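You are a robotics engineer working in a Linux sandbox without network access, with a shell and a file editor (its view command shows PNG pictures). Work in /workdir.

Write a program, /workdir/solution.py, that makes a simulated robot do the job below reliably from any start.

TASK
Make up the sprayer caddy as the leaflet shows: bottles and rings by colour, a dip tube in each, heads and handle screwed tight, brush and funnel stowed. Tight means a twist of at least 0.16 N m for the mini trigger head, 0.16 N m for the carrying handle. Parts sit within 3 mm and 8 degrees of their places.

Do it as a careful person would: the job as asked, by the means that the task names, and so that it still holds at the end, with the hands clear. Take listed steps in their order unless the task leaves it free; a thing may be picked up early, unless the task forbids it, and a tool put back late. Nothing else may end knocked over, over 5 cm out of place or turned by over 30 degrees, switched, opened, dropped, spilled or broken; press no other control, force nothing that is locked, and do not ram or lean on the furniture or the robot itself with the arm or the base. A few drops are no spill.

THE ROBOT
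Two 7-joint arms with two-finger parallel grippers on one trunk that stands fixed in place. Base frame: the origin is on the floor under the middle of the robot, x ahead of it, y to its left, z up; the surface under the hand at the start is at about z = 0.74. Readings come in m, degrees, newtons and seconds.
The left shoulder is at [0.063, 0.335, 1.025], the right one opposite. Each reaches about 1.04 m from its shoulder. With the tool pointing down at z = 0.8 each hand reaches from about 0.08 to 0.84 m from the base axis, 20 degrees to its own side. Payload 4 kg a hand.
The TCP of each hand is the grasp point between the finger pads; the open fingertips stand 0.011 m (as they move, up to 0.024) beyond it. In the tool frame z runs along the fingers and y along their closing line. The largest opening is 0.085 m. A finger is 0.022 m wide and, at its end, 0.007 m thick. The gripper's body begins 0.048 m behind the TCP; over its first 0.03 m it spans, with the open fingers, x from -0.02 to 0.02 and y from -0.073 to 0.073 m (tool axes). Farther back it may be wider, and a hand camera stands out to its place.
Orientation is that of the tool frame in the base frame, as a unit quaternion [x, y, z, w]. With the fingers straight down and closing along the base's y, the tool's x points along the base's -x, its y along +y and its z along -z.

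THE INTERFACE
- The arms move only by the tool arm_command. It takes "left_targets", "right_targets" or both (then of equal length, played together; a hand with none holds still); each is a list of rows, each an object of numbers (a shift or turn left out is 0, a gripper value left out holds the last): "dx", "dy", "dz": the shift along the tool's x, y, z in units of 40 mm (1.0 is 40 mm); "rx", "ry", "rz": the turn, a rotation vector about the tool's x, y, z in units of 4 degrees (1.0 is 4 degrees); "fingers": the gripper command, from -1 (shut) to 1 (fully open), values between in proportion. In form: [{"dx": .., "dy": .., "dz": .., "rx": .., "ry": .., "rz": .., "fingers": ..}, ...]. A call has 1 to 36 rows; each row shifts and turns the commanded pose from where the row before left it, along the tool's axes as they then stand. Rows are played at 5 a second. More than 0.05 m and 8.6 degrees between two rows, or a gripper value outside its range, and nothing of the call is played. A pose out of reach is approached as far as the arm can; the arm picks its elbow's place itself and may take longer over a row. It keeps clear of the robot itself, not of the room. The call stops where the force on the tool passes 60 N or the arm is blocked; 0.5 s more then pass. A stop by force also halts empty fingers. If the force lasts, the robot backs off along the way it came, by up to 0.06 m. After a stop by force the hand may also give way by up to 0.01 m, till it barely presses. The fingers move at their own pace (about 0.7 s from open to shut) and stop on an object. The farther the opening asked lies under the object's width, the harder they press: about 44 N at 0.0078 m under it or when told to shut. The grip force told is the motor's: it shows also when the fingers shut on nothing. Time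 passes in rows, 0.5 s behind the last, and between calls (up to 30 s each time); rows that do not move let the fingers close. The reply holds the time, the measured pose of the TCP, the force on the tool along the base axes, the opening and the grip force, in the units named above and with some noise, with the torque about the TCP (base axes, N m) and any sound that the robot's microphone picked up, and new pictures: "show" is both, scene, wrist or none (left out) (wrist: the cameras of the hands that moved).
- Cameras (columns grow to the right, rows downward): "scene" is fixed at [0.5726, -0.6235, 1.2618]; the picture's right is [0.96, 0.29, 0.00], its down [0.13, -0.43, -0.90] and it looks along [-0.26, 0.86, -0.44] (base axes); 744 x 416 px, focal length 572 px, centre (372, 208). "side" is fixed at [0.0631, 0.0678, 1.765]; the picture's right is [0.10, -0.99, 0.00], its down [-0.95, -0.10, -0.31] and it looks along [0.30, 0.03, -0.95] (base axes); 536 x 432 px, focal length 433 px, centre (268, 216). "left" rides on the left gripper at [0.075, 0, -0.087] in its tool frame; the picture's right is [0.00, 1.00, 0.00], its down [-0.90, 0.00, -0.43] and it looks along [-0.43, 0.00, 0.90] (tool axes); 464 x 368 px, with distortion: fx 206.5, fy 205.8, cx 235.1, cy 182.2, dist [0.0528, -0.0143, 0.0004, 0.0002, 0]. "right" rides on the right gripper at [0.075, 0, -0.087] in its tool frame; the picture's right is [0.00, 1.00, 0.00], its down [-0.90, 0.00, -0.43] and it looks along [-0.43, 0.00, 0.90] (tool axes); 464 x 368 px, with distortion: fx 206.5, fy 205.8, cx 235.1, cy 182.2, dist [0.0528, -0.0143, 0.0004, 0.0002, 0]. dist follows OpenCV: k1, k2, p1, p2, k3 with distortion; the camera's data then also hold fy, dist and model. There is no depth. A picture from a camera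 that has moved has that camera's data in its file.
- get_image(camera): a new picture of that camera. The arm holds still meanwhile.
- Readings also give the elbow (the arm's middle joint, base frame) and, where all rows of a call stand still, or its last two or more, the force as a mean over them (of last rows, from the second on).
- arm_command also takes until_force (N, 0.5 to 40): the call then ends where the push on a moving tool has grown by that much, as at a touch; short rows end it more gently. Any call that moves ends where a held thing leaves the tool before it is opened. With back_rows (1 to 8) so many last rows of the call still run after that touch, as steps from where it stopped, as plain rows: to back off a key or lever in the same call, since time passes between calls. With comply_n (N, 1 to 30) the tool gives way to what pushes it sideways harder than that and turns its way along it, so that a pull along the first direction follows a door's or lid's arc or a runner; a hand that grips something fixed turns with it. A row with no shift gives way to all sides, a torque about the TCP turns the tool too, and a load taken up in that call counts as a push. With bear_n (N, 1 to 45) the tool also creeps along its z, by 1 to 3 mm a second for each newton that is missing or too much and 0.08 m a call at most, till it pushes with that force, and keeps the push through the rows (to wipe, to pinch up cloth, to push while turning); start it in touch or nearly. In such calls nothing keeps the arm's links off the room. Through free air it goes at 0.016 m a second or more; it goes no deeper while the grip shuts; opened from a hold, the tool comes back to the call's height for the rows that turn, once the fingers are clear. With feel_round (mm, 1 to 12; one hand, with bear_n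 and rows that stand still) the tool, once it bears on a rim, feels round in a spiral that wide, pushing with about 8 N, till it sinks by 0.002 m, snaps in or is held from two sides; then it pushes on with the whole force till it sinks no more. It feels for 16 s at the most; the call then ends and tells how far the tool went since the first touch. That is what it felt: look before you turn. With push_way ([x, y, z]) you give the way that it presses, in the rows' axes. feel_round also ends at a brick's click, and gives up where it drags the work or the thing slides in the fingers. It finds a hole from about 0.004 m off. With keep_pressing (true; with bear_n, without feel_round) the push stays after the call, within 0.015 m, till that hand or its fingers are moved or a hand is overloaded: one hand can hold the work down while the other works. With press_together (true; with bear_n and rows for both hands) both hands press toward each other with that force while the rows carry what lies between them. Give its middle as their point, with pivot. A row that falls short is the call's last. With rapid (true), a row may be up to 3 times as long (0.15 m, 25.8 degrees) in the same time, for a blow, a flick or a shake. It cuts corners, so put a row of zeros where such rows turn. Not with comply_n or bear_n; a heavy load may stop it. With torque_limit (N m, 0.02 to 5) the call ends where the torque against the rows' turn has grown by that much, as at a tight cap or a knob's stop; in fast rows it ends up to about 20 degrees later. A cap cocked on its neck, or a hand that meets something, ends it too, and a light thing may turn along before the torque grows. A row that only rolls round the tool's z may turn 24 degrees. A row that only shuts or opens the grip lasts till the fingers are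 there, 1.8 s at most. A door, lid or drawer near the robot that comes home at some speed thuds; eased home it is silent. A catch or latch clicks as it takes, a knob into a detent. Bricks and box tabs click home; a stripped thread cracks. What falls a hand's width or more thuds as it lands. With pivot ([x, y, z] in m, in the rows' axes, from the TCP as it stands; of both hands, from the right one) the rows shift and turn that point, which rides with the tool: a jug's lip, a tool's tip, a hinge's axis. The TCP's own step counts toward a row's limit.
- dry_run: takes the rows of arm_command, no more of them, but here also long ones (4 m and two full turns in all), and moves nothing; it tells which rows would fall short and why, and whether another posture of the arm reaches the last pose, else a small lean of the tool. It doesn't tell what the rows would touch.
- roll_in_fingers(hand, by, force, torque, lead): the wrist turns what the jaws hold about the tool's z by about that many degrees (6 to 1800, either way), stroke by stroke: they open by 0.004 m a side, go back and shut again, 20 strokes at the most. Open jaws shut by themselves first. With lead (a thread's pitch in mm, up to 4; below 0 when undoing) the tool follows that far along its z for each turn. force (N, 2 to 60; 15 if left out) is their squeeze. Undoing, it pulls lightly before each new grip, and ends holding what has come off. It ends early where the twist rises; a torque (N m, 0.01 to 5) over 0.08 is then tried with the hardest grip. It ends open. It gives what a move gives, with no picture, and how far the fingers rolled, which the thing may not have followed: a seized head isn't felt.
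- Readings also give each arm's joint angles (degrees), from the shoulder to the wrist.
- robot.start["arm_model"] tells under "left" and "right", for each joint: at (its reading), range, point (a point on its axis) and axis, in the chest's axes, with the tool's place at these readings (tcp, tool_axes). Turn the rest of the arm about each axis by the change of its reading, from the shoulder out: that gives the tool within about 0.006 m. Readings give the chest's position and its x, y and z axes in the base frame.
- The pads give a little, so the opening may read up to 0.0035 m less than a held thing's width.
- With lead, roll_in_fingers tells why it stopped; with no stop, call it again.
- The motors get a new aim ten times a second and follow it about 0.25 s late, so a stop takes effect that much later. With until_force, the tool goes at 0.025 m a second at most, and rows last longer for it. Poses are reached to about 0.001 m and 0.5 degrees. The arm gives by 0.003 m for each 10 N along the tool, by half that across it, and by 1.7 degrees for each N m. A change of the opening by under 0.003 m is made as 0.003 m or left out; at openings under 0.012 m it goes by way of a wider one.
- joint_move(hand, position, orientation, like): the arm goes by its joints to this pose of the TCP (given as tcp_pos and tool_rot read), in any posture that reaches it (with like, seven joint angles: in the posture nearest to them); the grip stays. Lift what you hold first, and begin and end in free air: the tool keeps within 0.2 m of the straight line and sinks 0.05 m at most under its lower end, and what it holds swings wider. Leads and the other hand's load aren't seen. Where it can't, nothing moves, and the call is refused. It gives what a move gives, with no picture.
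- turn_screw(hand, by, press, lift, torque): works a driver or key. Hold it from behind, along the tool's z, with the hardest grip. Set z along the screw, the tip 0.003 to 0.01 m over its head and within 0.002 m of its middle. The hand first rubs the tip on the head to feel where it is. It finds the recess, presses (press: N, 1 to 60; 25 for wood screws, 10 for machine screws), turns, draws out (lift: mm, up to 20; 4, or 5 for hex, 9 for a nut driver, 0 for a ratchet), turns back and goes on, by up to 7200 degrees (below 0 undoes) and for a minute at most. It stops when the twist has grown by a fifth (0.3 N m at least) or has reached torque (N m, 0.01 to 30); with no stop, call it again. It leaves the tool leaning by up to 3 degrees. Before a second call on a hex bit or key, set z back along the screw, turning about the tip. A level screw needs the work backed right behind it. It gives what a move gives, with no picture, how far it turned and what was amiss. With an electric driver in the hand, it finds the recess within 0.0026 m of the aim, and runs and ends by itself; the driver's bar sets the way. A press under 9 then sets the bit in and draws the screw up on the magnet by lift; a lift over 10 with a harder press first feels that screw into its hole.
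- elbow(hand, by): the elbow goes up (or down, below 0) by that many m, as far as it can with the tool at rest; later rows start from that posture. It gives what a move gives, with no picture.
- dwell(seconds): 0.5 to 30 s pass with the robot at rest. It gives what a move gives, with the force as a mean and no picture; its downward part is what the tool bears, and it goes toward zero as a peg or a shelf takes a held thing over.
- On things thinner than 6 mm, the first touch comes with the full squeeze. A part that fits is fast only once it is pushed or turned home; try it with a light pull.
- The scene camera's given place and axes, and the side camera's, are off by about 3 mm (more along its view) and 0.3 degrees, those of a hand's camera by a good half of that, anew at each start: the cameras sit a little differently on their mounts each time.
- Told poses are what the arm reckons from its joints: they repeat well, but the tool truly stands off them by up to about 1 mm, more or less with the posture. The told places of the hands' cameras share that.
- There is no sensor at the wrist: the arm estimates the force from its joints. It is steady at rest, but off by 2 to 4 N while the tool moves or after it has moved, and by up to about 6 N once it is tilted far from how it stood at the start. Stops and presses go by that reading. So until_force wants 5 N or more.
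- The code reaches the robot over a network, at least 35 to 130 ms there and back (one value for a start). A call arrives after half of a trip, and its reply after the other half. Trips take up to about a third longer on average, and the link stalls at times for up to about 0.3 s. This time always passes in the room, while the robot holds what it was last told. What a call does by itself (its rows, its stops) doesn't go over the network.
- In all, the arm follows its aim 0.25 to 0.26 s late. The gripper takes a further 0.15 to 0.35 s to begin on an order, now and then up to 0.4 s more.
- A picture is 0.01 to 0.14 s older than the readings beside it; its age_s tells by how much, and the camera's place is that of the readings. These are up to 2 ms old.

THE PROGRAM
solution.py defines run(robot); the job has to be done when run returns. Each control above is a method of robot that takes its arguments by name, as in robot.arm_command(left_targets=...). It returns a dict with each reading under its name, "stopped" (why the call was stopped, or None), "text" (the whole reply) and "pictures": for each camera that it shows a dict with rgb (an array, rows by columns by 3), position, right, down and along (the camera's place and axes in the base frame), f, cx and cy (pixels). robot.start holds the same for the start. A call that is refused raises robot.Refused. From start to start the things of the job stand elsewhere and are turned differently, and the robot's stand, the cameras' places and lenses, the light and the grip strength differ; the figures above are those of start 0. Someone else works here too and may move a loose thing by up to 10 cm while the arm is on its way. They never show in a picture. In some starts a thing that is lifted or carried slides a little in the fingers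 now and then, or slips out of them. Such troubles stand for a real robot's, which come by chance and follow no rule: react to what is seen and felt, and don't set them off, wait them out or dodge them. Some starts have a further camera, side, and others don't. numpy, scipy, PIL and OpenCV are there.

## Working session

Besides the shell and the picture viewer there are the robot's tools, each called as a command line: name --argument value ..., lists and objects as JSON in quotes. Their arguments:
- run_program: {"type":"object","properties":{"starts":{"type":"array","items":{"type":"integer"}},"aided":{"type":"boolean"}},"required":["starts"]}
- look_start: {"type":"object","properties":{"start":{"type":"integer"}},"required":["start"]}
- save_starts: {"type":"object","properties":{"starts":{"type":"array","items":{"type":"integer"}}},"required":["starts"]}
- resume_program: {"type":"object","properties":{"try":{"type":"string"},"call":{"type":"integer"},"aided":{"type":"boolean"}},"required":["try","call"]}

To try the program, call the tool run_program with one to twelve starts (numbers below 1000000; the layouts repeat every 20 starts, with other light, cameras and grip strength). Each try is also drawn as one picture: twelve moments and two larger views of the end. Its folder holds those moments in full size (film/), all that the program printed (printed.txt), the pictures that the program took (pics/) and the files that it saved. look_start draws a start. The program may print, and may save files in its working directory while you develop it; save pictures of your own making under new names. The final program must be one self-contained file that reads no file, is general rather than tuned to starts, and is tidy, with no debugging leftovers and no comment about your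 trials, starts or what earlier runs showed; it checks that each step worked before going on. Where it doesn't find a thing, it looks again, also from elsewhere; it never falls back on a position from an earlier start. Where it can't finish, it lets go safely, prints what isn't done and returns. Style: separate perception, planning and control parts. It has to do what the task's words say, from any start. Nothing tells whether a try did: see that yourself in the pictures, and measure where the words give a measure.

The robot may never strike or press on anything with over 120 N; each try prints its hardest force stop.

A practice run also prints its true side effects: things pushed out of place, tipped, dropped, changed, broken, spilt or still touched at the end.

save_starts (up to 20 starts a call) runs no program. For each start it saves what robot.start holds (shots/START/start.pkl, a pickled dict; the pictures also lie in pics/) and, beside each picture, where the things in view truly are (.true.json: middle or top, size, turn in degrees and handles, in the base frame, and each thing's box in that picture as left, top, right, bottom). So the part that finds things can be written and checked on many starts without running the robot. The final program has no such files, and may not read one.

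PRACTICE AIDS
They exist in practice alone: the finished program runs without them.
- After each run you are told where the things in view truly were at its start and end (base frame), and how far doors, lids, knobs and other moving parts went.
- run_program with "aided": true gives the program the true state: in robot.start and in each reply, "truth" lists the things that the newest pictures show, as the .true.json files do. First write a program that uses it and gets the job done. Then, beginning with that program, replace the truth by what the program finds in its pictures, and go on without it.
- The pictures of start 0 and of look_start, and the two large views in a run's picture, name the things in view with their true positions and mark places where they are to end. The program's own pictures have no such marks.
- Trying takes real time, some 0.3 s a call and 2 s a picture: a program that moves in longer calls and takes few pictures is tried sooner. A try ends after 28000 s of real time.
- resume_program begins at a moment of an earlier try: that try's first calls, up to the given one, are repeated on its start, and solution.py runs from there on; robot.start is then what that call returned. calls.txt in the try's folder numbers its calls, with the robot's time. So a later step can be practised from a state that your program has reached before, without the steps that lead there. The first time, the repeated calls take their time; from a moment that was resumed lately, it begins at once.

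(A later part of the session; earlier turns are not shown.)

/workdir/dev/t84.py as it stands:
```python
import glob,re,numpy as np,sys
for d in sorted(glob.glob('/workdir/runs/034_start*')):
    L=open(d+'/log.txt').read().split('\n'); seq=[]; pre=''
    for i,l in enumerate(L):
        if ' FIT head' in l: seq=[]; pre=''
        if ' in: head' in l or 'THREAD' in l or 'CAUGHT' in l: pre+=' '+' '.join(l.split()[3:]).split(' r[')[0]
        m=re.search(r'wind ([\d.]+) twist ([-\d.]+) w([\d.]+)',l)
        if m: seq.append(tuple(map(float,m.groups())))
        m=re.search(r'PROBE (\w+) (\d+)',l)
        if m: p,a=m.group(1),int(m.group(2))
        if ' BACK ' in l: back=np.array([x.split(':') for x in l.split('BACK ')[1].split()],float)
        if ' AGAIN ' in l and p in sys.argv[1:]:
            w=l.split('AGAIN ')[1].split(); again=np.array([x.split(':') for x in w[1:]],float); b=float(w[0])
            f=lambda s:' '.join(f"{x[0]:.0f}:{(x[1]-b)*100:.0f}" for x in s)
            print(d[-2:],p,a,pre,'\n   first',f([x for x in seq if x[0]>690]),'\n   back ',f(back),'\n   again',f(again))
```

```bash
cd /workdir && python3 dev/t84.py green; python3 dev/t84.py blue | head -16;  python3 dev/t84.py red | head -12
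```

```text
45 green 721  in: head True calls 14 d[ 0.1 -0.7 1.3] THREAD True sunk 3.1 wound 250 
   first 700:6 710:10 714:22 718:37 721:59 
   back  718:4 715:-16 711:-33 707:-32 703:-16 698:-2 694:-11 690:-10 686:-11 682:-11 678:-15 675:-23 670:-12 666:-11 662:-12 
   again 686:2 690:-2 694:-7 698:-5 702:-7 706:6 710:13 714:25 717:31 721:61 725:61
46 green 745  in: head True calls 5 d[-0.3 0.5 0.4] THREAD True sunk 2.9 wound 250 
   first 700:2 710:0 714:3 718:4 722:2 725:10 730:12 733:20 737:26 741:38 745:41 
   back  742:1 738:-1 734:-10 730:-17 726:-28 722:-16 718:-11 714:-8 710:-2 706:8 702:-6 698:-8 694:-6 690:-11 686:2 682:-5 678:-3 674:-12 670:-5 666:-4 662:-9 
   again 686:-8 690:-3 694:-3 698:-1 701:-2 706:-3 710:-1 714:-2 718:1 722:8 726:1 730:-1 733:23 737:22 741:29 745:32 749:31 753:42 757:52
47 green 753  in: head True calls 2 d[-0.8 0.2 0.8] THREAD True sunk 3.0 wound 250 
   first 700:14 710:15 714:23 718:33 722:30 726:26 730:32 734:32 738:45 741:36 745:43 749:46 753:62 
   back  750:21 746:-2 743:-1 738:0 734:-3 730:-9 726:-10 722:-13 718:-3 714:0 710:10 706:9 702:1 698:-3 694:-7 690:-3 686:3 682:5 678:12 674:2 670:9 666:-2 662:3 
   again 686:15 690:8 694:19 698:5 702:3 706:11 710:17 714:12 718:9 722:30 726:22 730:18 733:37 737:45 741:50
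49 green 717  in: head True calls 2 d[-0.1 0.2 0.6] THREAD True sunk 2.3 wound 250 
   first 690:-18 700:-11 710:2 713:21 717:38 
   back  714:-7 710:-23 707:-34 703:-31 698:-27 694:-19 690:-16 686:-24 682:-27 678:-21 674:-25 670:-27 666:-8 662:-1 
   again 686:-8 690:0 694:2 698:-10 702:-6 706:2 710:24 713:25 717:26 721:45 724:59
50 green 745  in: head True calls 5 d[-0.4 0.6 0.7] THREAD True sunk 4.1 wound 250 
   first 700:-1 710:0 714:4 718:5 722:7 726:23 730:19 733:11 737:34 741:29 745:27 
   back  742:7 738:-10 734:-4 730:-14 726:-20 722:-10 718:0 714:-12 710:-15 706:-2 702:0 698:-11 694:1 690:-10 686:-7 682:0 678:-6 674:-1 670:-1 666:3 662:3 
   again 686:0 690:5 694:-8 698:3 702:0 706:-3 710:7 714:-5 718:9 721:7 726:8 730:12 734:24 737:19 741:25 745:46 749:19 753:55
51 green 717  in: head True calls 2 d[-0.1 0.1 -0. ] THREAD True sunk 2.4 wound 250 
   first 690:4 700:12 710:26 714:35 717:41 
   back  714:-12 711:-19 707:-14 703:-3 698:0 695:3 690:-19 686:-11 682:4 678:-5 674:-7 671:-15 666:-5 662:-4 
   again 686:10 690:5 694:2 698:0 702:-1 706:8 710:4 714:28 717:25 721:36 725:75
57 green 745  in: head True calls 2 d[-0.6 -0.6 0.1] THREAD True sunk 2.3 wound 250 
   first 700:4 710:2 714:-1 718:9 722:12 726:9 730:1 734:3 738:22 741:24 745:39 
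   back  742:-4 738:-8 734:-19 730:-13 726:-10 722:-5 718:2 714:-1 710:-2 706:1 702:-2 698:-5 694:-9 690:-10 686:-13 682:-3 678:-5 674:1 670:-1 666:-6 662:-12 
   again 686:4 690:3 694:0 698:5 702:10 706:3 710:5 714:12 718:12 722:7 726:12 730:25 734:26 737:21 741:35 745:31 749:44 753:41 757:45
58 green 715  in: head True calls 8 d[ 0.3 -0.3 0.7] THREAD True sunk 3.0 wound 250 
   first 690:-1 700:9 704:18 708:10 712:9 715:40 
   back  712:-3 708:-15 704:-20 701:-6 696:-1 692:-1 688:-3 684:-10 680:-14 676:-14 672:-4 669:-12 664:-2 
   again 688:-6 692:-6 696:0 700:1 704:7 708:11 712:26 715:28 719:38 723:52 727:53
59 green 745  in: head True calls 11 d[-0.9 0.8 0.1] THREAD True sunk 2.5 wound 250 
   first 700:-14 710:-3 714:3 718:3 722:11 726:5 729:9 734:15 737:19 741:24 745:31 
   back  742:-3 738:-2 734:-6 730:-4 726:-3 723:-7 718:-19 714:-18 710:-24 706:-13 702:-22 698:-20 694:-24 690:-18 686:-17 682:-18 678:-13 674:-6 670:-6 666:-4 662:3 
   again 686:1 690:0 694:-8 698:-13 702:-11 706:-17 710:-10 714:-5 718:-4 722:-3 726:-3 730:7 734:9 737:16 742:17 745:20 749:21 753:36 757:46 761:46
45 blue 729  in: head True calls 2 d[ 0.5 -0.5 0.3] THREAD True sunk 3.8 wound 250 
   first 690:10 700:3 710:8 714:9 718:13 722:17 725:40 729:62 
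   back  726:25 722:6 718:-23 714:-24 710:-32 707:-31 703:-17 698:-26 694:-34 690:-14 686:-8 682:-11 678:3 674:-5 670:6 666:-9 662:1 
   again 686:1 690:-1 694:-6 698:-4 702:9 706:12 710:10 714:14 718:3 722:15 725:49 729:59
46 blue 728  in: head True calls 2 d[0.3 0.1 0.5] THREAD True sunk 2.7 wound 250 
   first 700:4 710:-3 714:9 717:10 722:9 724:50 728:62 
   back  726:-7 722:-9 718:-20 714:-21 710:-33 706:-23 702:-27 698:-6 694:-4 690:0 686:-6 682:-3 678:-6 674:1 670:0 666:-3 662:-2 
   again 686:5 690:-3 694:-11 698:-2 702:-1 706:8 710:2 714:9 718:12 721:10 725:5 728:75 732:87
47 blue 725  in: head True calls 2 d[0.6 0.5 1.2] THREAD True sunk 2.6 wound 250 
   first 700:0 710:13 714:16 717:24 722:14 725:67 
   back  722:7 718:-23 714:-19 710:-5 706:-8 702:-5 698:-19 694:-18 690:-13 686:-6 682:-6 678:-5 674:-6 670:-9 666:-9 662:-7 
   again 686:13 690:2 694:-7 698:-4 702:-9 706:3 710:8 714:17 717:19 722:20 725:63 728:74
49 blue 728  in: head True calls 2 d[0.4 0.2 1.3] THREAD True sunk 2.8 wound 250 
   first 700:3 710:12 714:19 718:19 722:25 725:61 728:87 
   back  726:24 722:13 718:-4 715:-6 711:-9 706:-15 702:-11 698:-6 694:-7 690:-8 686:-8 682:-11 678:3 674:-13 670:-4 666:7 662:5 
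   again 686:5 690:2 694:6 698:10 702:9 706:11 710:16 714:23 718:26 722:26 726:42 729:98
45 red 721  in: head True calls 2 d[-0.6 -0.6 0.2] THREAD True sunk 4.4 wound 250 
   first 700:0 710:10 713:25 717:60 721:55 
   back  718:0 714:-16 710:-31 706:-28 702:-10 698:-17 694:0 690:-2 686:-4 682:-16 678:-1 674:0 670:-8 666:-15 662:-9 
   again 686:2 690:0 694:-5 698:-15 702:-9 706:-4 710:5 713:23 717:41 721:50 725:51
46 red 721  in: head True calls 2 d[ 0.3 -0.1 0.3] THREAD True sunk 2.5 wound 250 
   first 690:6 700:6 710:17 713:32 717:42 721:48 
   back  718:-5 714:-19 711:-30 706:-26 702:-14 698:-10 694:-5 690:-8 686:2 682:-8 678:-1 674:-2 670:4 666:-6 662:-1 
   again 686:0 690:5 694:-11 698:-1 702:10 706:11 710:7 713:30 717:34 721:44 725:60
47 red 725  in: head True calls 2 d[-0.1 -0.5 0.9] THREAD True sunk 2.5 wound 250 
   first 700:14 709:10 713:24 717:45 721:51 725:63 
   back  722:4 718:-37 714:-30 710:-21 706:-9 702:-4 698:1 694:7 690:-10 686:5 682:2 678:-2 674:-1 670:-9 666:-8 662:-5 
   again 686:5 690:-5 694:1 698:0 702:8 706:7 710:17 714:21 717:28 721:46 725:56
```

```bash
cd /workdir && ls && ls src dev | head -150 && wc -l src/*.py && cat dev/mk.py && cat dev/cfg.py && cat dev/h.py
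```

```text
dev
pics
runs
shots
solution.py
src
start0
v
dev:
b1.py
cfg.py
cp.py
crit.py
crop.py
dv.py
ed.py
exp1.py
h.py
heads26.pkl
lg.sh
loads.py
loads25.pkl
mk.py
mont.py
o1.txt
o2.txt
offers.pkl
ov.py
pfit.py
pgrip.py
pshapes.py
r1.py
r2.py
sink.py
src_old1
src_old2
sum.sh
t0.py
t1.py
t10.py
t11.py
t12.py
t13.py
t14.py
t15.py
t16.py
t17.py
t18.py
t19.py
t2.py
t20.py
t3.py
t30.py
t31.py
t32.py
t33.py
t34.py
t35.py
t36.py
t37.py
t38.py
t39.py
t4.py
t40.py
t41.py
t42.py
t43.py
t44.py
t45.py
t46.py
t47.py
t48.py
t49.py
t5.py
t50.py
t51.py
t52.py
t53.py
t6.py
t60.py
t61.py
t62.py
t63.py
t64.py
t65.py
t66.py
t67.py
t68.py
t69.py
t7.py
t70.py
t71.py
t72.py
t73.py
t74.py
t75.py
t76.py
t77.py
t78.py
t79.py
t8.py
t80.py
t81.py
t82.py
t83.py
t84.py
t9.py
taps.py
tight.pkl
tights.py
tri.py
tubes.pkl
w1.py
w2.py
w3.py
w4.py
w5.py
w6.py
wit.pkl
wl.py
world0.pkl
world1.pkl
world10.pkl
world11.pkl
world12.pkl
world13.pkl
world14.pkl
world15.pkl
world16.pkl
world17.pkl
world18.pkl
world19.pkl
world2.pkl
world3.pkl
world4.pkl
world5.pkl
world6.pkl
world7.pkl
world8.pkl
world9.pkl
worlds.py
x1.py
x2.py
x3.py
x4.py
x5.py
x6.py
x7.py
x8.py
x9.py
xlib.py

src:
a_geometry.py
b1_solids.py
b2_parts.py
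c1_vision.py
c2_find.py
   103 src/a_geometry.py
   180 src/b1_solids.py
   271 src/b2_parts.py
   290 src/c1_vision.py
   318 src/c2_find.py
   322 src/c3_scene.py
   103 src/d_arm.py
   207 src/e1_space.py
    91 src/e2_grasps.py
   299 src/e3_plan.py
   113 src/f1_body.py
   130 src/f2_moves.py
   412 src/f3_skills.py
   202 src/g_job.py
  3041 total
import sys,glob
parts=[open(f).read().strip('\n') for f in sorted(glob.glob('/workdir/src/*.py'))]+[open('/workdir/dev/'+f).read() for f in sys.argv[1:]]
open('/workdir/solution.py','w').write('\n\n\n'.join(parts)+'\n')
RESUME=None; MAXT=30; ONLY=lambda x: True; NOSIDE=False
# ---- development harness ----
import sys,time,pickle,os,traceback,builtins,resource
np.set_printoptions(precision=4,suppress=True,linewidth=200,legacy='1.25')
D=dict(calls=0,pics=0,t=0,job=None,truth=[],n=0); LOG=open('log.txt','w',buffering=1); VIEWS=open('views.pkl','wb'); T0=time.time()
def log(*a): builtins.print(f"{D['t']:.0f}s c{D['calls']} u{time.process_time():.0f}",*a,file=LOG)
SHORT=[]
class Abort(BaseException): pass
def print(*a):
    e=sys.exc_info()[1]
    if e and not isinstance(e,(Trouble,Moved)): log(traceback.format_exc()); SHORT.append(traceback.format_exc()[-500:])
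    log('PRINT',*a); SHORT.append(f"{D['t']:.0f}s "+' '.join(map(str,a))[:150])
    if len(SHORT)>=globals().get('MAXT',99): raise Abort()
class Proxy:
    def __init__(s,r): s.r=r; s.start=r.start; s.Refused=r.Refused
    def __getattr__(s,n):
        def f(**k):
            try: r=getattr(s.r,n)(**k)
            except s.Refused as e: log('REFUSED',n,str(e)[:200]); raise
            finally: D['calls']+=1
            D['t']=r.get('time_s',D['t'])
            if r.get('truth'): t=r['truth']; D['truth']=t['things'] if isinstance(t,dict) else t
            if n=='get_image': D['pics']+=1
            else:
                h=k.get('hand') or ('left' if 'left_targets' in k else 'right'); rows=k.get(h+'_targets',[])
                extra=[l[:160] for l in r['text'].split('\n') if not l.startswith(('left_','right_','chest','time_s')) and not any(w in l for w in('joints allow','stops so far','hardest press of'))]
                log('   .',n[:5],h[0],len(rows),{a:b for a,b in k.items() if a in('until_force','bear_n','torque_limit')} or '',np.array(r[h+'_tcp_pos']),'F',r[h+'_force'],'Mz',r[h+'_torque'][2],'w',r[h+'_opening'],r[h+'_grasp_force'],'q',np.round(r[h+'_joint angles']).astype(int),*extra)
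            return r
        return f
def dump_things(): return [(t.kind,t.pose.copy(),t.colour,t.hand) for t in D['job'].scene.things]
def picture(tag,view,things,others):
    os.makedirs('ov',exist_ok=True); t=things[0]; c=carry(view.placed(t),t.shape.centre); u,d=view.project(c); r=max(28,min(200,1.5*t.shape.radius*view.focal[0]/max(d,.03))); k=300/(2*r)
    im=cv2.warpAffine(view.rgb,np.array([[k,0,150-k*u[0]],[0,k,150-k*u[1]]]),(300,300),flags=cv2.INTER_CUBIC)
    for t in things:
        for p in visible_edges(view,t,others,step=max(1.5,5/k))[1]: cv2.circle(im,tuple(np.round(((p-u)*k+150)*16).astype(int)),12,(255,0,255),-1,cv2.LINE_AA,4)
    D['n']+=1; cv2.putText(im,f"{D['n']} {tag}",(3,14),0,.45,(255,255,0),1); cv2.imwrite(f"ov/{D['n']:03d}.jpg",im[...,::-1]); return f"ov{D['n']}"
def wrap_method(cls,name,after=None,before=None):
    f=getattr(cls,name)
    def g(self,*a,**k):
        b=before(self,*a,**k) if before else None
        r=f(self,*a,**k)
        if after: after(self,r,b,*a,**k)
        return r
    setattr(cls,name,g)
def dp(A,B): return f"d{((B[:3,3]-A[:3,3])*1000).round(1)} r{np.degrees(rotation_vector(B[:3,:3]@A[:3,:3].T)).round(1)}"
def terr(thing,P):
    c=carry(P,thing.shape.centre); k=[t for t in D['truth'] if thing.kind in t['name'] and (not thing.colour or thing.colour in t['name'])]
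    k=min(k,key=lambda t:np.linalg.norm(np.array(t['centre'])-c),default=None)
    return '' if k is None or np.linalg.norm(k['centre']-c)>.05 else f"truth-est {((k['centre']-c)*1000).round(1)} tilt {k.get('tilt')}"
def sg(s): return f"m{s.match:.2f} s{s.support:.2f}"
def _view(self,r,b,camera,pic):
    r.index=D['pics']; pickle.dump((r.index,camera,{k:v for k,v in pic.items() if k!='rgb'},cv2.imencode('.png',r.rgb)[1],self.mounts.get(camera,np.eye(4)),r.tools,r.openings,r.table_colour,dump_things() if D['job'] else []),VIEWS); VIEWS.flush()
wrap_method(Body,'view',_view)
wrap_method(Body,'calibrate',lambda s,r,b,h,v:log('calib',h,(r[:3,3]*1000).round(2)))
_search=search
def search(views,known,thing,*a,**k):
    r=_search(views,known,thing,*a,**k); v=min(views,key=lambda v:np.linalg.norm(v.project(r.thing.centre)[0]-[232,150])+1e3*(v.hand is None))
    log('search',r.thing.name,sg(r),r.credible,r.edges,r.thing.centre,f'tilt {angle_between(r.thing.pose[:3,2],Z):.0f}',terr(r.thing,r.thing.pose),picture('find '+sg(r),v,[r.thing],known)); return r
_examine=examine
def examine(*a,**k): D['last']=r=_examine(*a,**k); return r
_judge=judge
def judge(*a):
    last=D['last']; r=_judge(*a); D['judged']=r
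    if r.thing.hand is None: D['last']=last; r.in_sight and r.support<.4 and log(' latest',r.thing.name,sg(r))
    return r
_polish=polish
def polish(*a,**k): D['last']=r=_polish(*a,**k); return r
wrap_method(Scene,'recheck',lambda s,r,b,t,v,near:log(' recheck',t.name,r,sg(D['last']),dp(b,t.pose),terr(t,t.pose),f'v{v[-1].index}',picture('re '+sg(D['last']),v[-1],[t],s.things) if (not r or t is D.get('target')) else ''),lambda s,t,v,near:t.pose.copy())
wrap_method(Scene,'measure_load',lambda s,r,b,t,v,h:log(' load',t.name,sg(r),dp(b[0],r.thing.pose),(t.pose[:3,3]*1000).round(1),terr(t,v.placed(t)),f'v{v.index}','SLID'*(h.pose is not b[0]),f'px{v.shift(t.at(b[1],t.hand),t):.1f}',picture('load '+sg(r),v,[r.thing],s.others(t))),lambda s,t,v,h:(h.pose,t.pose.copy()))
wrap_method(Scene,'measure_offered',lambda s,r,b,t,v,o:log(' offered',t.name,sg(r),dp(t.pose,r.thing.pose),f'v{v[-1].index}',picture('offer '+sg(r),v[-1],[r.thing],s.others(t))))
wrap_method(Scene,'aim',lambda s,r,b,slot,v:log(' aim',r[:3,3],dp(s.seat(slot),r),v and picture('aim',v[-1],[x.part for x in s.slots[::-1] if x.pocket==slot.pocket and x.part and slot.kind in ON_BOTTLE] or [s.one('caddy')],s.things)))
wrap_method(Scene,'inspect',lambda s,r,b,slot,v:log(' inspect',slot.name,r,sg(D['last']),dp(slot.part.pose,D['last'].thing.pose),terr(slot.part,slot.part.pose),f'v{v[-1].index}',picture('insp '+sg(D['last']),v[-1],[D['last'].thing],s.others(slot.part))))
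wrap_method(Hands,'put_away',None,lambda s,p:log('PUTAWAY',p.name))
wrap_method(Hands,'go_on',None,lambda s,slot:log('RETIGHTEN',slot.name))
def sd(st): return f"{st.hand} tilt {angle_between(st.tool[:3,2],-Z):.0f} w{st.grasp.width/MM:.0f} at {st.tool[:3,3]} cost {st.cost:.2f} open {st.opening:.3f} rise {st.rise:.3f}"
wrap_method(Hands,'take',None,lambda s,p,st,lr:(D.update(target=p),log('TAKE',p.name,sd(st),lr)))
wrap_method(Hands,'hand_over',None,lambda s,p,m:log('HANDOVER',p.name,m.taker,m.place[:3,3],f'{m.cost:.2f}'))
wrap_method(Hands,'set_down',None,lambda s,p,st:log('SETDOWN',p.name,sd(st)))
wrap_method(Hands,'fit',lambda s,r,b,p,slot,st:(log('DONE',slot.name),checkpoint()),lambda s,p,slot,st:log('FIT',slot.name,sd(st)))
wrap_method(Hands,'press_in',lambda s,r,b,p,slot,st:log(' in:',slot.kind,r,'calls',D['calls']-b,dp(st.tool,s.body.tool(st.hand)),'seat',st.place[:3,3]),lambda *a:D['calls'])
wrap_method(Hands,'tighten',lambda s,r,b,slot,*a:log(' tight',slot.kind,f'from {b:.0f} turned {slot.wound:.0f} spin {wrap(slot.spin):.0f}'),lambda s,slot,*a:slot.spin)
wrap_method(Hands,'wind',lambda s,r,b,slot,h,*a,**k:log(f'  wind {slot.wound:.1f} twist {s.body.twist(h)} w{s.body.opening(h)}'))
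wrap_method(Body,'track',None,lambda s,h,g,*a:log('    . off',((s.tool(h)[:3,3]-g[:3,3])*1000).round(1)) if gap(s.tool(h),g)>.0012 else 0)
wrap_method(Job,'hunt',lambda s,r,b,*a:log('HUNT',*a,s.wanted(*a)))
wrap_method(Hands,'has_caught',lambda s,r,b,*a:log(' CAUGHT',r))
wrap_method(Hands,'start_thread',lambda s,r,b,slot,h,a:log(' THREAD',r,f'sunk {(b-s.body.tool(h)[2,3])*1000:.1f} wound {slot.wound:.0f}'),lambda s,slot,h,a:s.body.tool(h)[2,3])
if globals().get('WITNESS'): wrap_method(Hands,'press_in',None,lambda s,p,slot,st:slot.kind in WITNESS and log(' witness',slot.kind,f"v{s.body.look('scene').index}"))
if globals().get('PULL'): wrap_method(Hands,'start_thread',lambda s,r,b,slot,h,a:r and slot.pocket in PULL and s.has_caught(slot,h))
wrap_method(Scene,'register',lambda s,r,b,v:log(' register',r,sg(D['last']),((v.pose[:3,3]-b[:3,3])*1000).round(1)),lambda s,v:v.pose.copy())
wrap_method(Scene,'cross_check',lambda s,r,b,t,o,a,h:log(' cross',t.name,t.pose is not b,sg(D['last']),D['last'].edges,dp(a.tools[t.hand]@b,a.tools[t.hand]@D['last'].thing.pose),f'v{o.index} v{a.index}',picture('cross '+sg(D['last']),a,[D['last'].thing],s.others(t))),lambda s,t,*a:t.pose)
def checkpoint():
    j=D['job']; sc=j.scene; os.makedirs('cp',exist_ok=True)
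    pickle.dump(dict(things=dump_things(),slots=[(sc.things.index(x.part) if x.part else None,x.spin,x.done) for x in sc.slots],wall=sc.bench.wall,edge=sc.bench.edge,mounts=j.body.mounts,colours=j.body.table_colours,start={k:v for k,v in D['start'].items() if k not in('pictures','truth')},calls=D['calls']),open(f"cp/{D['calls']}.pkl",'wb')); log('CHECKPOINT',D['calls'])
wrap_method(Job,'survey',lambda s,r,b:(log('SURVEYED wall',s.scene.bench,len(s.scene.things)),checkpoint()))
def run(robot):
    cv2.setNumThreads(1); p=Proxy(robot); D['start']=robot.start; cp=None
    log('cameras',list(robot.start['pictures']))
    if globals().get('NOSIDE'): robot.start['pictures'].pop('side',None)
    if RESUME:
        cp=pickle.load(open(f'/workdir/runs/{RESUME[0]}/cp/{RESUME[1]}.pkl','rb')); D['start']=p.start=cp['start']; D['calls']=cp['calls']
    try:
        D['job']=j=Job(p)
        if cp:
            j.body.readings=robot.start; j.body.aims={h:j.body.tool(h) for h in HANDS}; sc=j.scene; sc.bench=Bench(cp['wall'],cp.get('edge')); sc.things=[make(k,P,c) for k,P,c,h in cp['things']]; j.body.mounts=cp['mounts']; j.body.table_colours=cp['colours']; j.survey=lambda:None
            for x,(i,spin,done) in zip(sc.slots,cp['slots']): x.part=None if i is None else sc.things[i]; x.spin=spin; x.done=done; x.wound=x.fit.winding*done
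        if 'ONLY0' in globals(): globals()['ONLY']=ONLY0(j)
        for x in j.scene.slots:
            if not ONLY(x): x.failures=99
        if 'setup' in globals(): setup(j)
        j.run()
    except Abort: pass
    except Exception: log(traceback.format_exc()); SHORT.append(traceback.format_exc()[-900:])
    builtins.print('\n'.join(SHORT[-14:]),f"\nsim {D['t']:.0f} cpu {time.process_time():.0f} real {time.time()-T0:.0f} calls {D['calls']} mem {resource.getrusage(0).ru_maxrss//1024}")
```

```bash
cd /workdir && cat src/f3_skills.py
```

```text
# ======================================================================================
# Control: taking, passing, fitting and tightening parts
# ======================================================================================

SQUEEZE = 0.008         # how far under a part's width the fingers are told to close
TOUCH = 7.0             # the push, in newtons, that counts as having arrived on something
HOLD_DOWN = 18.0        # the push that keeps the caddy from turning along with a tight thread
TIGHT = 0.35            # the twist, in N m, to which threads are tightened: what is asked, plus the readings' error
LAST_TURN = 65.0        # the last degrees of a thread, which are taken in small steps


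class Moved(Exception):
    """Something is not where it was when the step was planned."""


def aligned(place, seat, turns):
    """The seat, spun about its axis as near to a part's present pose as the part's symmetry allows."""
    R = swing(place[:3, 2], seat[:3, 2]) @ place[:3, :3]
    if turns:
        R = turn(Z, wrap(heading(seat[:3, 0]) - heading(R[:, 0]), 360 / turns)) @ R
    return pose(seat[:3, 3], R)


def tap_offsets(first_way, done, count):
    """Sideways shifts at which to try for a mouth: the aim itself, then on outward from where the last tries ended."""
    circles = ((0.8 * MM, 6), (1.55 * MM, 12), (2.3 * MM, 12))
    offsets = [radius * turn(Z, 360 * (k // 2) / n + 180 * (k % 2)) @ first_way for radius, n in circles for k in range(n)]
    first = done - done // count
    return [np.zeros(3)] + [offsets[(first + k) % len(offsets)] for k in range(count - 1)]


def is_tight(twists):
    """Whether the last twists, counted from that of free turning, show a tight thread in spite of their noise."""
    return sum(twists[-3:]) > 3 * TIGHT or sum(twists[-1:]) > TIGHT + 0.4


class Hands:
    """The skills. Each one checks its result and raises Trouble or Moved where it falls short."""

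    def __init__(self, body, scene, pilot):
        self.body, self.scene, self.pilot = body, scene, pilot
        self.grasp = None       # with which the part is held
        self.hold = None
        self.doubts = 0         # how often that hold has given reason to take the part anew
        self.target = None      # the stop that a hand is working at
        self.misses = []        # the tool poses at which it has failed, for the planner to avoid

    def planner(self, part, least_room=1.5 * MM):
        return Planner(self.body.arms, self.scene.things, self.scene.bench,
                       {hand: self.body.joints(hand) for hand in HANDS}, part, least_room, self.misses)

    def held(self, part):
        """The grasp as it is now, after what the pictures showed."""
        return Grasp(invert(part.pose), self.grasp.width, self.grasp.cost, self.grasp.final)

    def review(self, views, focus, reach=0.05):
        gone = self.scene.review(views, focus, reach) if views else []
        if gone:
            raise Moved(", ".join(thing.name for thing in gone))

    def close_on(self, hand, grasp):
        self.body.grip(hand, grasp.width - SQUEEZE)
        return self.body.holds(hand) and -5 * MM < self.body.opening(hand) - grasp.width < 3 * MM

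    def measure(self, part, view, across=None):
        if self.scene.measure_load(part, view, self.hold).support <= Hold.LEAST_SUPPORT:
            self.doubts += 1
            raise Trouble(f"the {part.name} is not in the hand as it should be")
        if across and self.scene.register(across):
            self.scene.cross_check(part, view, across, self.hold)
        if part.kind in ("ring", "handle") and self.grasp.final and self.tipped(part):
            self.doubts += 2
            raise Trouble(f"the {part.name} has tipped in the fingers")

    def tipped(self, part):
        return angle_between(self.grasp.tool[2, :3], part.pose[:3, 2]) > 8

    def grip_resting(self, part, stop, least_room):
        """Closes a hand on a resting part, and looks at it on the way; False if the fingers do not find it."""
        hand, spin, self.target = stop.hand, invert(part.pose) @ stop.place, stop

        def follow_part():
            planned, stop.place = stop.place, part.pose @ spin
            if (difference(part, planned, stop.place) > 0.02
                    or not self.planner(part, least_room - 1.2 * MM).complete(stop, stop.rise, [stop.way])):
                raise Moved(part.name)

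        self.pilot.park(OTHER[hand])
        self.body.grip(hand, stop.opening)
        views = self.pilot.overlook(hand, stop.backed_off, stop.tool[:3, 3])
        self.review(views, part.centre)
        for _ in range(3):
            follow_part()
            self.pilot.travel(hand, stop.backed_off)
            views = views[:1] + [self.pilot.look(hand)]
            self.review(views, part.centre)
            if difference(part, stop.place, part.pose) < 4 * MM:
                break
        follow_part()
        if abs(self.body.opening(hand) - stop.opening) > 2 * MM:
            self.body.grip(hand, stop.opening)
        self.pilot.creep(hand, stop.backed_off)
        self.body.move(hand, stop.tool, step=0.005, until_force=TOUCH)
        if gap(self.body.tool(hand), stop.tool) > 2.5 * MM or not self.close_on(hand, stop.grasp):
            self.let_go(hand, stop.opening)
            return False
        self.grasp = stop.grasp
        return True

    def take(self, part, stop, least_room):
        hand = stop.hand
        if not self.grip_resting(part, stop, least_room):
            raise Trouble(f"the {hand} hand did not get hold of the {part.name}")
        part.pose, part.hand = invert(self.body.tool(hand)) @ stop.place, hand
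        part.pose[1, 3] = invert(stop.grasp.tool)[1, 3]
        self.hold, self.doubts = Hold(part.pose, SURE if stop.place[2, 2] > 0.9999 else UNSURE), 0
        self.pilot.creep(hand, stop.lifted, stop.clear)
        self.measure(part, self.pilot.look(hand))

    def let_go(self, hand, opening, distance=BACK_OFF):
        self.body.grip(hand, opening)
        self.pilot.creep(hand, advanced(self.body.tool(hand), -distance))

    def hand_over(self, part, meeting):
        giver, taker, grasp = part.hand, meeting.taker, meeting.grasp
        self.doubts += 1
        self.misses.append(invert(self.grasp.tool) @ grasp.tool)        # until it has worked
        self.pilot.park(taker)
        self.pilot.travel(giver, meeting.place @ invert(part.pose))
        own = self.pilot.look(giver)
        self.scene.measure_load(part, own, self.hold)
        self.body.grip(taker, grasp.width + 0.014)
        tool = meeting.place @ grasp.tool
        afar = self.pilot.look_from(taker, [tool @ pose([-aside, 0, -back]) for aside in (0.06, 0.03, 0) for back in (0.07, 0.09)])
        views = [afar] if afar else []
        self.pilot.travel(taker, advanced(tool, -BACK_OFF))
        sighting = self.scene.measure_offered(part, views + [self.pilot.look(taker)], own)
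        self.pilot.check_load(giver)
        if not sighting.credible:
            raise Trouble(f"the {taker} hand does not see the {part.name} where it is held out")
        place = self.body.tool(giver) @ sighting.thing.pose
        tool = place @ grasp.tool
        self.pilot.creep(taker, advanced(tool, -BACK_OFF))
        self.pilot.creep(taker, tool)
        if not self.close_on(taker, grasp):
            self.let_go(taker, grasp.width + 0.014)
            raise Trouble(f"the {taker} hand did not get hold of the {part.name}")
        self.misses.pop()
        part.pose, part.hand = invert(grasp.tool), taker
        opening, self.grasp, self.hold, self.doubts = self.grasp.width + 0.014, grasp, Hold(part.pose, UNSURE), 0
        self.let_go(giver, opening, BACK_OFF + 0.02)
        self.pilot.park(giver)
        self.measure(part, self.pilot.look(taker))

    def set_down(self, part, stop):
        hand, self.target = stop.hand, stop
        self.pilot.park(OTHER[hand])
        self.review(self.pilot.overlook(hand, stop.clear, stop.place[:3, 3]), stop.place[:3, 3])
        self.pilot.travel(hand, stop.clear)
        self.scene.measure_load(part, self.pilot.look(hand), self.hold)
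        tool = stop.place @ invert(part.pose)
        self.pilot.creep(hand, shifted(tool, 8 * MM * Z))
        self.body.move(hand, shifted(tool, -5 * MM * Z), step=1.2 * MM, until_force=TOUCH)
        self.pilot.check_load(hand)
        part.pose, part.hand = stop.place, None
        self.let_go(hand, stop.opening)

    def put_away(self, part):
        """Leaves a held part on the table in a steady pose; failing that as it hangs, and failing that on what is under it."""
        self.doubts += 1
        hand, planner = part.hand, self.planner(part, 0.0)
        if self.doubts < 6:
            stop = cheapest(stop for stops in planner.set_downs([(hand, self.held(part))]) for stop in stops.values())
            if stop:
                return self.set_down(part, stop)
        tool = self.body.tool(hand)
        tool = shifted(tool, (TABLE - self.pilot.posture(hand).lowest(tool)) * Z)
        if self.doubts < 8:
            self.pilot.park(OTHER[hand])
            tools = [shifted(tool, (spot - carry(tool, part.centre)) * [1, 1, 0] + 0.03 * Z) for spot in planner.free_spots(10)]
            if not self.pilot.reach_any(hand, tools):
                self.pilot.rise(hand)
                raise Trouble(f"no place to leave the {part.name}")
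        drop = self.body.tool(hand)[2, 3] - tool[2, 3] + 0.01
        self.body.move(hand, shifted(self.body.tool(hand), -drop * Z), step=3 * MM, until_force=TOUCH)
        self.release(part)
        return self.let_go(hand, min(WIDEST, self.body.opening(hand) + 0.02))

    def release(self, part):
        """Notes that a part has left the hand for a place that is still to be found."""
        part.pose, part.hand = self.body.tool(part.hand) @ part.pose, None
        self.scene.lose(part)

    def line_up(self, part, slot, stop):
        """Brings the part to just over its slot's mouth; returns the tool pose at which it will be in."""
        hand, mouth = stop.hand, self.scene.seat(slot)[:3, 3] + slot.fit.depth * Z
        self.pilot.park(OTHER[hand])
        views = self.pilot.overlook(hand, stop.clear, mouth)
        self.review(views, self.scene.one("caddy").centre, 0)

        def aim():
            seat = shifted(self.scene.aim(slot, views), slot.fit.slide * Z)
            stop.place = aligned(stop.place, seat, slot.turns)
            stop.grasp = self.held(part)

        aim()
        self.pilot.travel(hand, stop.clear)
        self.pilot.creep(hand, shifted(stop.lifted, 2 * MM * Z))
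        for _ in range(3):
            views.append(self.pilot.look(hand))
            before = stop.tool
            self.review(views, self.scene.one("caddy").centre, 0)
            showing = [view for view in views if self.scene.shows_end(part, view)]
            self.measure(part, (showing or views)[-1], self.body.look("scene"))
            aim()
            if gap(before, stop.tool) < 2.5 * MM and turn_between(before, stop.tool) < 2:
                break
            self.pilot.creep(hand, stop.lifted)

    def press_in(self, part, slot, stop):
        """Lowers the part into its slot, tapping round the mouth where it does not go in at once; False if it never does."""
        hand, fit = stop.hand, slot.fit
        height = fit.depth - fit.slide + 3 * MM
        beyond = 0 if fit.slide else -8 * MM if fit.thread else -3 * MM
        for offset in tap_offsets(unit(stop.tool[:3, 0] * [1, 1, 0]), self.hold.taps, fit.taps):
            levels = [height]
            while levels[-1] > beyond:
                slow = levels[-1] > height - 8 * MM or levels[-1] < 9 * MM
                levels.append(max(beyond, levels[-1] - (1.3 * MM if slow else 4 * MM)))
            poses = [shifted(stop.tool, offset + level * Z) for level in levels]
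            self.body.move(hand, poses[0], until_force=GUARD)
            if gap(self.body.tool(hand), poses[0]) > 5 * MM or turn_between(self.body.tool(hand), poses[0]) > 3:
                return False
            self.body.play(hand, poses, until_force=TOUCH)
            self.pilot.check_load(hand)
            height = self.body.tool(hand)[2, 3] - stop.tool[2, 3]
            if height < fit.slack:
                return height > -6 * MM
            self.hold.taps += 1
            height += 2 * MM
            self.body.move(hand, shifted(self.body.tool(hand), 2 * MM * Z))
        return slot.kind == "head" and self.has_caught(slot, hand)

    def has_caught(self, slot, hand):
        """Tries a head that may only stand on the rim with a short pull. If the bottle comes along, both are set back."""
        low = self.body.tool(hand)
        self.pilot.creep(hand, shifted(low, 0.02 * Z))
        caught = self.scene.has_risen(slot, self.pilot.look(hand), 0.02)
        if caught:
            self.body.move(hand, shifted(low, -5 * MM * Z), step=1.3 * MM, until_force=TOUCH)
        return caught

    def start_thread(self, slot, hand, axis_point):
        """Gives a head its first turn. It is safe to let go of if that draws it down, or if it stands a pull."""
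        self.body.play(hand, [], still=8, bear_n=HOLD_DOWN)
        height = self.body.tool(hand)[2, 3]
        self.wind(slot, hand, axis_point, self.free_turn(hand, axis_point, -1, 250), 7.5, bear_n=12, torque_limit=0.35)
        sunk = height - self.body.tool(hand)[2, 3]
        self.body.relax(hand)
        return sunk > 1.3 * MM or self.has_caught(slot, hand)

    def sits_square(self, part, stop):
        """Whether a part that has met its slot's rim has kept its pose in the fingers."""
        self.scene.measure_load(part, self.pilot.look(stop.hand), self.hold)
        self.doubts += self.tipped(part)
        return not self.tipped(part)

    def fit(self, part, slot, stop):
        hand, taps, self.target = stop.hand, self.hold.taps, stop
        slot.wound, slot.tried = 0.0, True
        self.line_up(part, slot, stop)
        is_in = self.press_in(part, slot, stop)
        axis_point = carry(self.body.tool(hand), part.pose[:3, 3])
        if is_in and slot.kind == "head":
            is_in = self.start_thread(slot, hand, axis_point)
        elif is_in and slot.kind == "ring" and self.hold.taps > taps:
            is_in = self.sits_square(part, stop)
        if not is_in:
            self.doubts += 1
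            lifted = pose(stop.lifted[:3, 3], self.body.aims[hand][:3, :3])
            self.pilot.creep(hand, lifted, shifted(lifted, stop.way))
            raise Trouble(f"the {slot.name} does not go in")
        self.scene.put_in(slot, part, self.body.tool(hand) @ part.pose)
        self.finish(slot, stop, axis_point)

    def finish(self, slot, stop, axis_point):
        """Tightens the part if it has a thread, lets go of it and finds out whether it sits as it should."""
        hand = stop.hand
        try:
            if slot.fit.thread:
                self.tighten(slot, hand, axis_point)
            elif slot.fit.hardly_shows:
                self.feel_for(slot, stop)
            slot.done = True
        finally:
            self.body.relax(hand)
            self.let_go(hand, stop.opening)
        views = [self.pilot.look(hand)]
        if slot.fit.thread:
            self.scene.follow_caddy(slot, views, axis_point)
        self.review(views, self.scene.one("caddy").centre, 0)
        if not slot.fit.hardly_shows and not self.scene.inspect(slot, views):
            self.make_sure_of(slot)

    def feel_for(self, slot, stop):
        """Opens the fingers and closes them again: a part that is in its slot is still between them."""
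        self.body.relax(stop.hand)
        self.body.grip(stop.hand, stop.opening)
        if not self.close_on(stop.hand, stop.grasp):
            self.scene.vacate(slot, for_sure=True)
            raise Trouble(f"the {slot.name} is not in its place")

    def make_sure_of(self, slot):
        """Looks at the slot's part from several sides, and gives it up for lost if it is not where it belongs.

        A part that has run down the whole of its thread and has got tight there is sure to be in its place.
        """
        views = self.pilot.scan_round(slot.part.centre, max(0.95, slot.part.centre[2] + 0.12))
        self.review(views, self.scene.one("caddy").centre, 0)
        is_home = slot.done and slot.fit.thread and slot.to_go < LAST_TURN
        if not self.scene.inspect(slot, views) and not is_home:
            self.scene.vacate(slot)
            raise Trouble(f"the {slot.name} does not sit as it should")

    def go_on(self, slot):
        """Sees to a part that is in its slot unfinished: one that has dropped in, or has been left loose on its thread."""
        if not slot.fit.hardly_shows:
            self.make_sure_of(slot)
        if slot.fit.thread or slot.fit.hardly_shows:
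            self.take_up_again(slot)
        slot.done = True

    def take_up_again(self, slot):
        part = slot.part
        planner = self.planner(part)
        nodes, rise = [node for node in planner.nodes if node[1].final], slot.fit.depth + slot.fit.thread + HOVER
        stop = cheapest(planner.stops(nodes, [part.pose], rise).values())
        if not stop:
            raise Trouble(f"no way to get hold of the {slot.name}")
        if not self.grip_resting(part, stop, 1.5 * MM):
            if slot.fit.hardly_shows:
                self.scene.vacate(slot, for_sure=True)
            raise Trouble(f"the {stop.hand} hand did not get hold of the {slot.name}")
        self.finish(slot, stop, stop.place[:3, 3])

    def free_turn(self, hand, axis_point, way, most):
        """How far the hand can turn about an upright axis: anticlockwise from above (way 1) or clockwise (way -1)."""
        arm, space, tool = self.body.arms[hand], self.pilot.space(hand), self.body.tool(hand)
        q, free = self.body.joints(hand), 0
        while free < most:
            postures = arm.follow(q, [turned(tool, Z, way * (free + more), axis_point) for more in (5, 10)])
            if (postures is None or arm.margin(postures[-1]) < min(0, arm.margin(q))
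                    or space.elbow_room(postures[-1:])[0] < min(0.012, space.elbow_room(q[None])[0])):
                break
            q, free = postures[-1], free + 10
        return min(free, most)

    def wind(self, slot, hand, axis_point, degrees, step, **options):
        """Turns the hand clockwise along the slot's thread."""
        aim, before = self.body.aims[hand], heading(self.body.tool(hand)[:3, 0])
        angles = np.linspace(0, degrees, 1 + int(np.ceil(degrees / step)))[1:]
        poses = [shifted(turned(aim, Z, -angle, axis_point), -slot.fit.thread * angle / slot.fit.winding * Z) for angle in angles]
        self.body.play(hand, poses, still=2, **options)
        angle = (before - heading(self.body.tool(hand)[:3, 0]) + 10) % 360 - 10
        slot.wound += angle
        slot.spin -= angle

    def regrip(self, hand, axis_point):
        """Opens wide, stands upright, goes back by half a turn if there is room for that, and grips again."""
        tool = self.body.tool(hand)
        tool = pose([*axis_point[:2], tool[2, 3]], swing(tool[:3, 2], -Z) @ tool[:3, :3])
        self.body.relax(hand)
        self.body.grip(hand, WIDEST)
        self.body.move(hand, tool)
        if self.free_turn(hand, axis_point, 1, 180) == 180:
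            if not self.body.play(hand, [turned(tool, Z, angle, axis_point) for angle in np.linspace(0, 180, 25)[1:]]):
                raise Trouble(f"the {hand} hand met something while it turned back")
        elif self.free_turn(hand, axis_point, -1, 40) < 40:
            raise Trouble(f"the {hand} hand has no room to turn")
        if not self.close_on(hand, self.grasp):
            raise Trouble(f"the {hand} hand lost its grip")

    def tighten(self, slot, hand, axis_point):
        """Screws the slot's part down until the twist stays well over that of its free turning.

        It runs down in long strokes. The last of the way goes in small steps, while the hand holds the caddy down.
        A twist that comes before the thread's end counts only if it also pries the fingers open.
        """
        self.body.rest(hand)
        idle, twists, width, wary_until = [0.0, self.body.twist(hand)], [], self.body.opening(hand), 0.0
        pried_open = False
        while not (is_tight(twists) and (pried_open or slot.to_go < LAST_TURN)):
            free = self.free_turn(hand, axis_point, -1, 250)
            if slot.to_go < -800:
                raise Trouble(f"the {slot.name} does not get tight")
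            if free < 20:
                self.regrip(hand, axis_point)
                twists, width = [], self.body.opening(hand)
            elif slot.to_go > LAST_TURN and slot.wound >= wary_until:
                stroke = min(free, slot.to_go - LAST_TURN + 5, 250 if slot.wound else 40)
                self.wind(slot, hand, axis_point, stroke, 7.5, bear_n=12, torque_limit=0.35)
                if self.body.readings["stopped"]:
                    wary_until = slot.wound + 60
                else:
                    idle, twists, width = idle + [self.body.twist(hand)], [], self.body.opening(hand)
            else:
                if self.body.push(hand) < HOLD_DOWN - 7:
                    self.body.play(hand, [], still=4, bear_n=HOLD_DOWN)
                near = sum(twists[-1:]) > TIGHT / 2 or -50 < wrap(slot.to_go) < 15
                self.wind(slot, hand, axis_point, 4 if near else 10, 4, bear_n=HOLD_DOWN)
                pried_open = self.body.opening(hand) > width + 0.15 * MM
                twists.append(self.body.twist(hand) - np.median(idle[-5:]) + 0.1 * pried_open)
```

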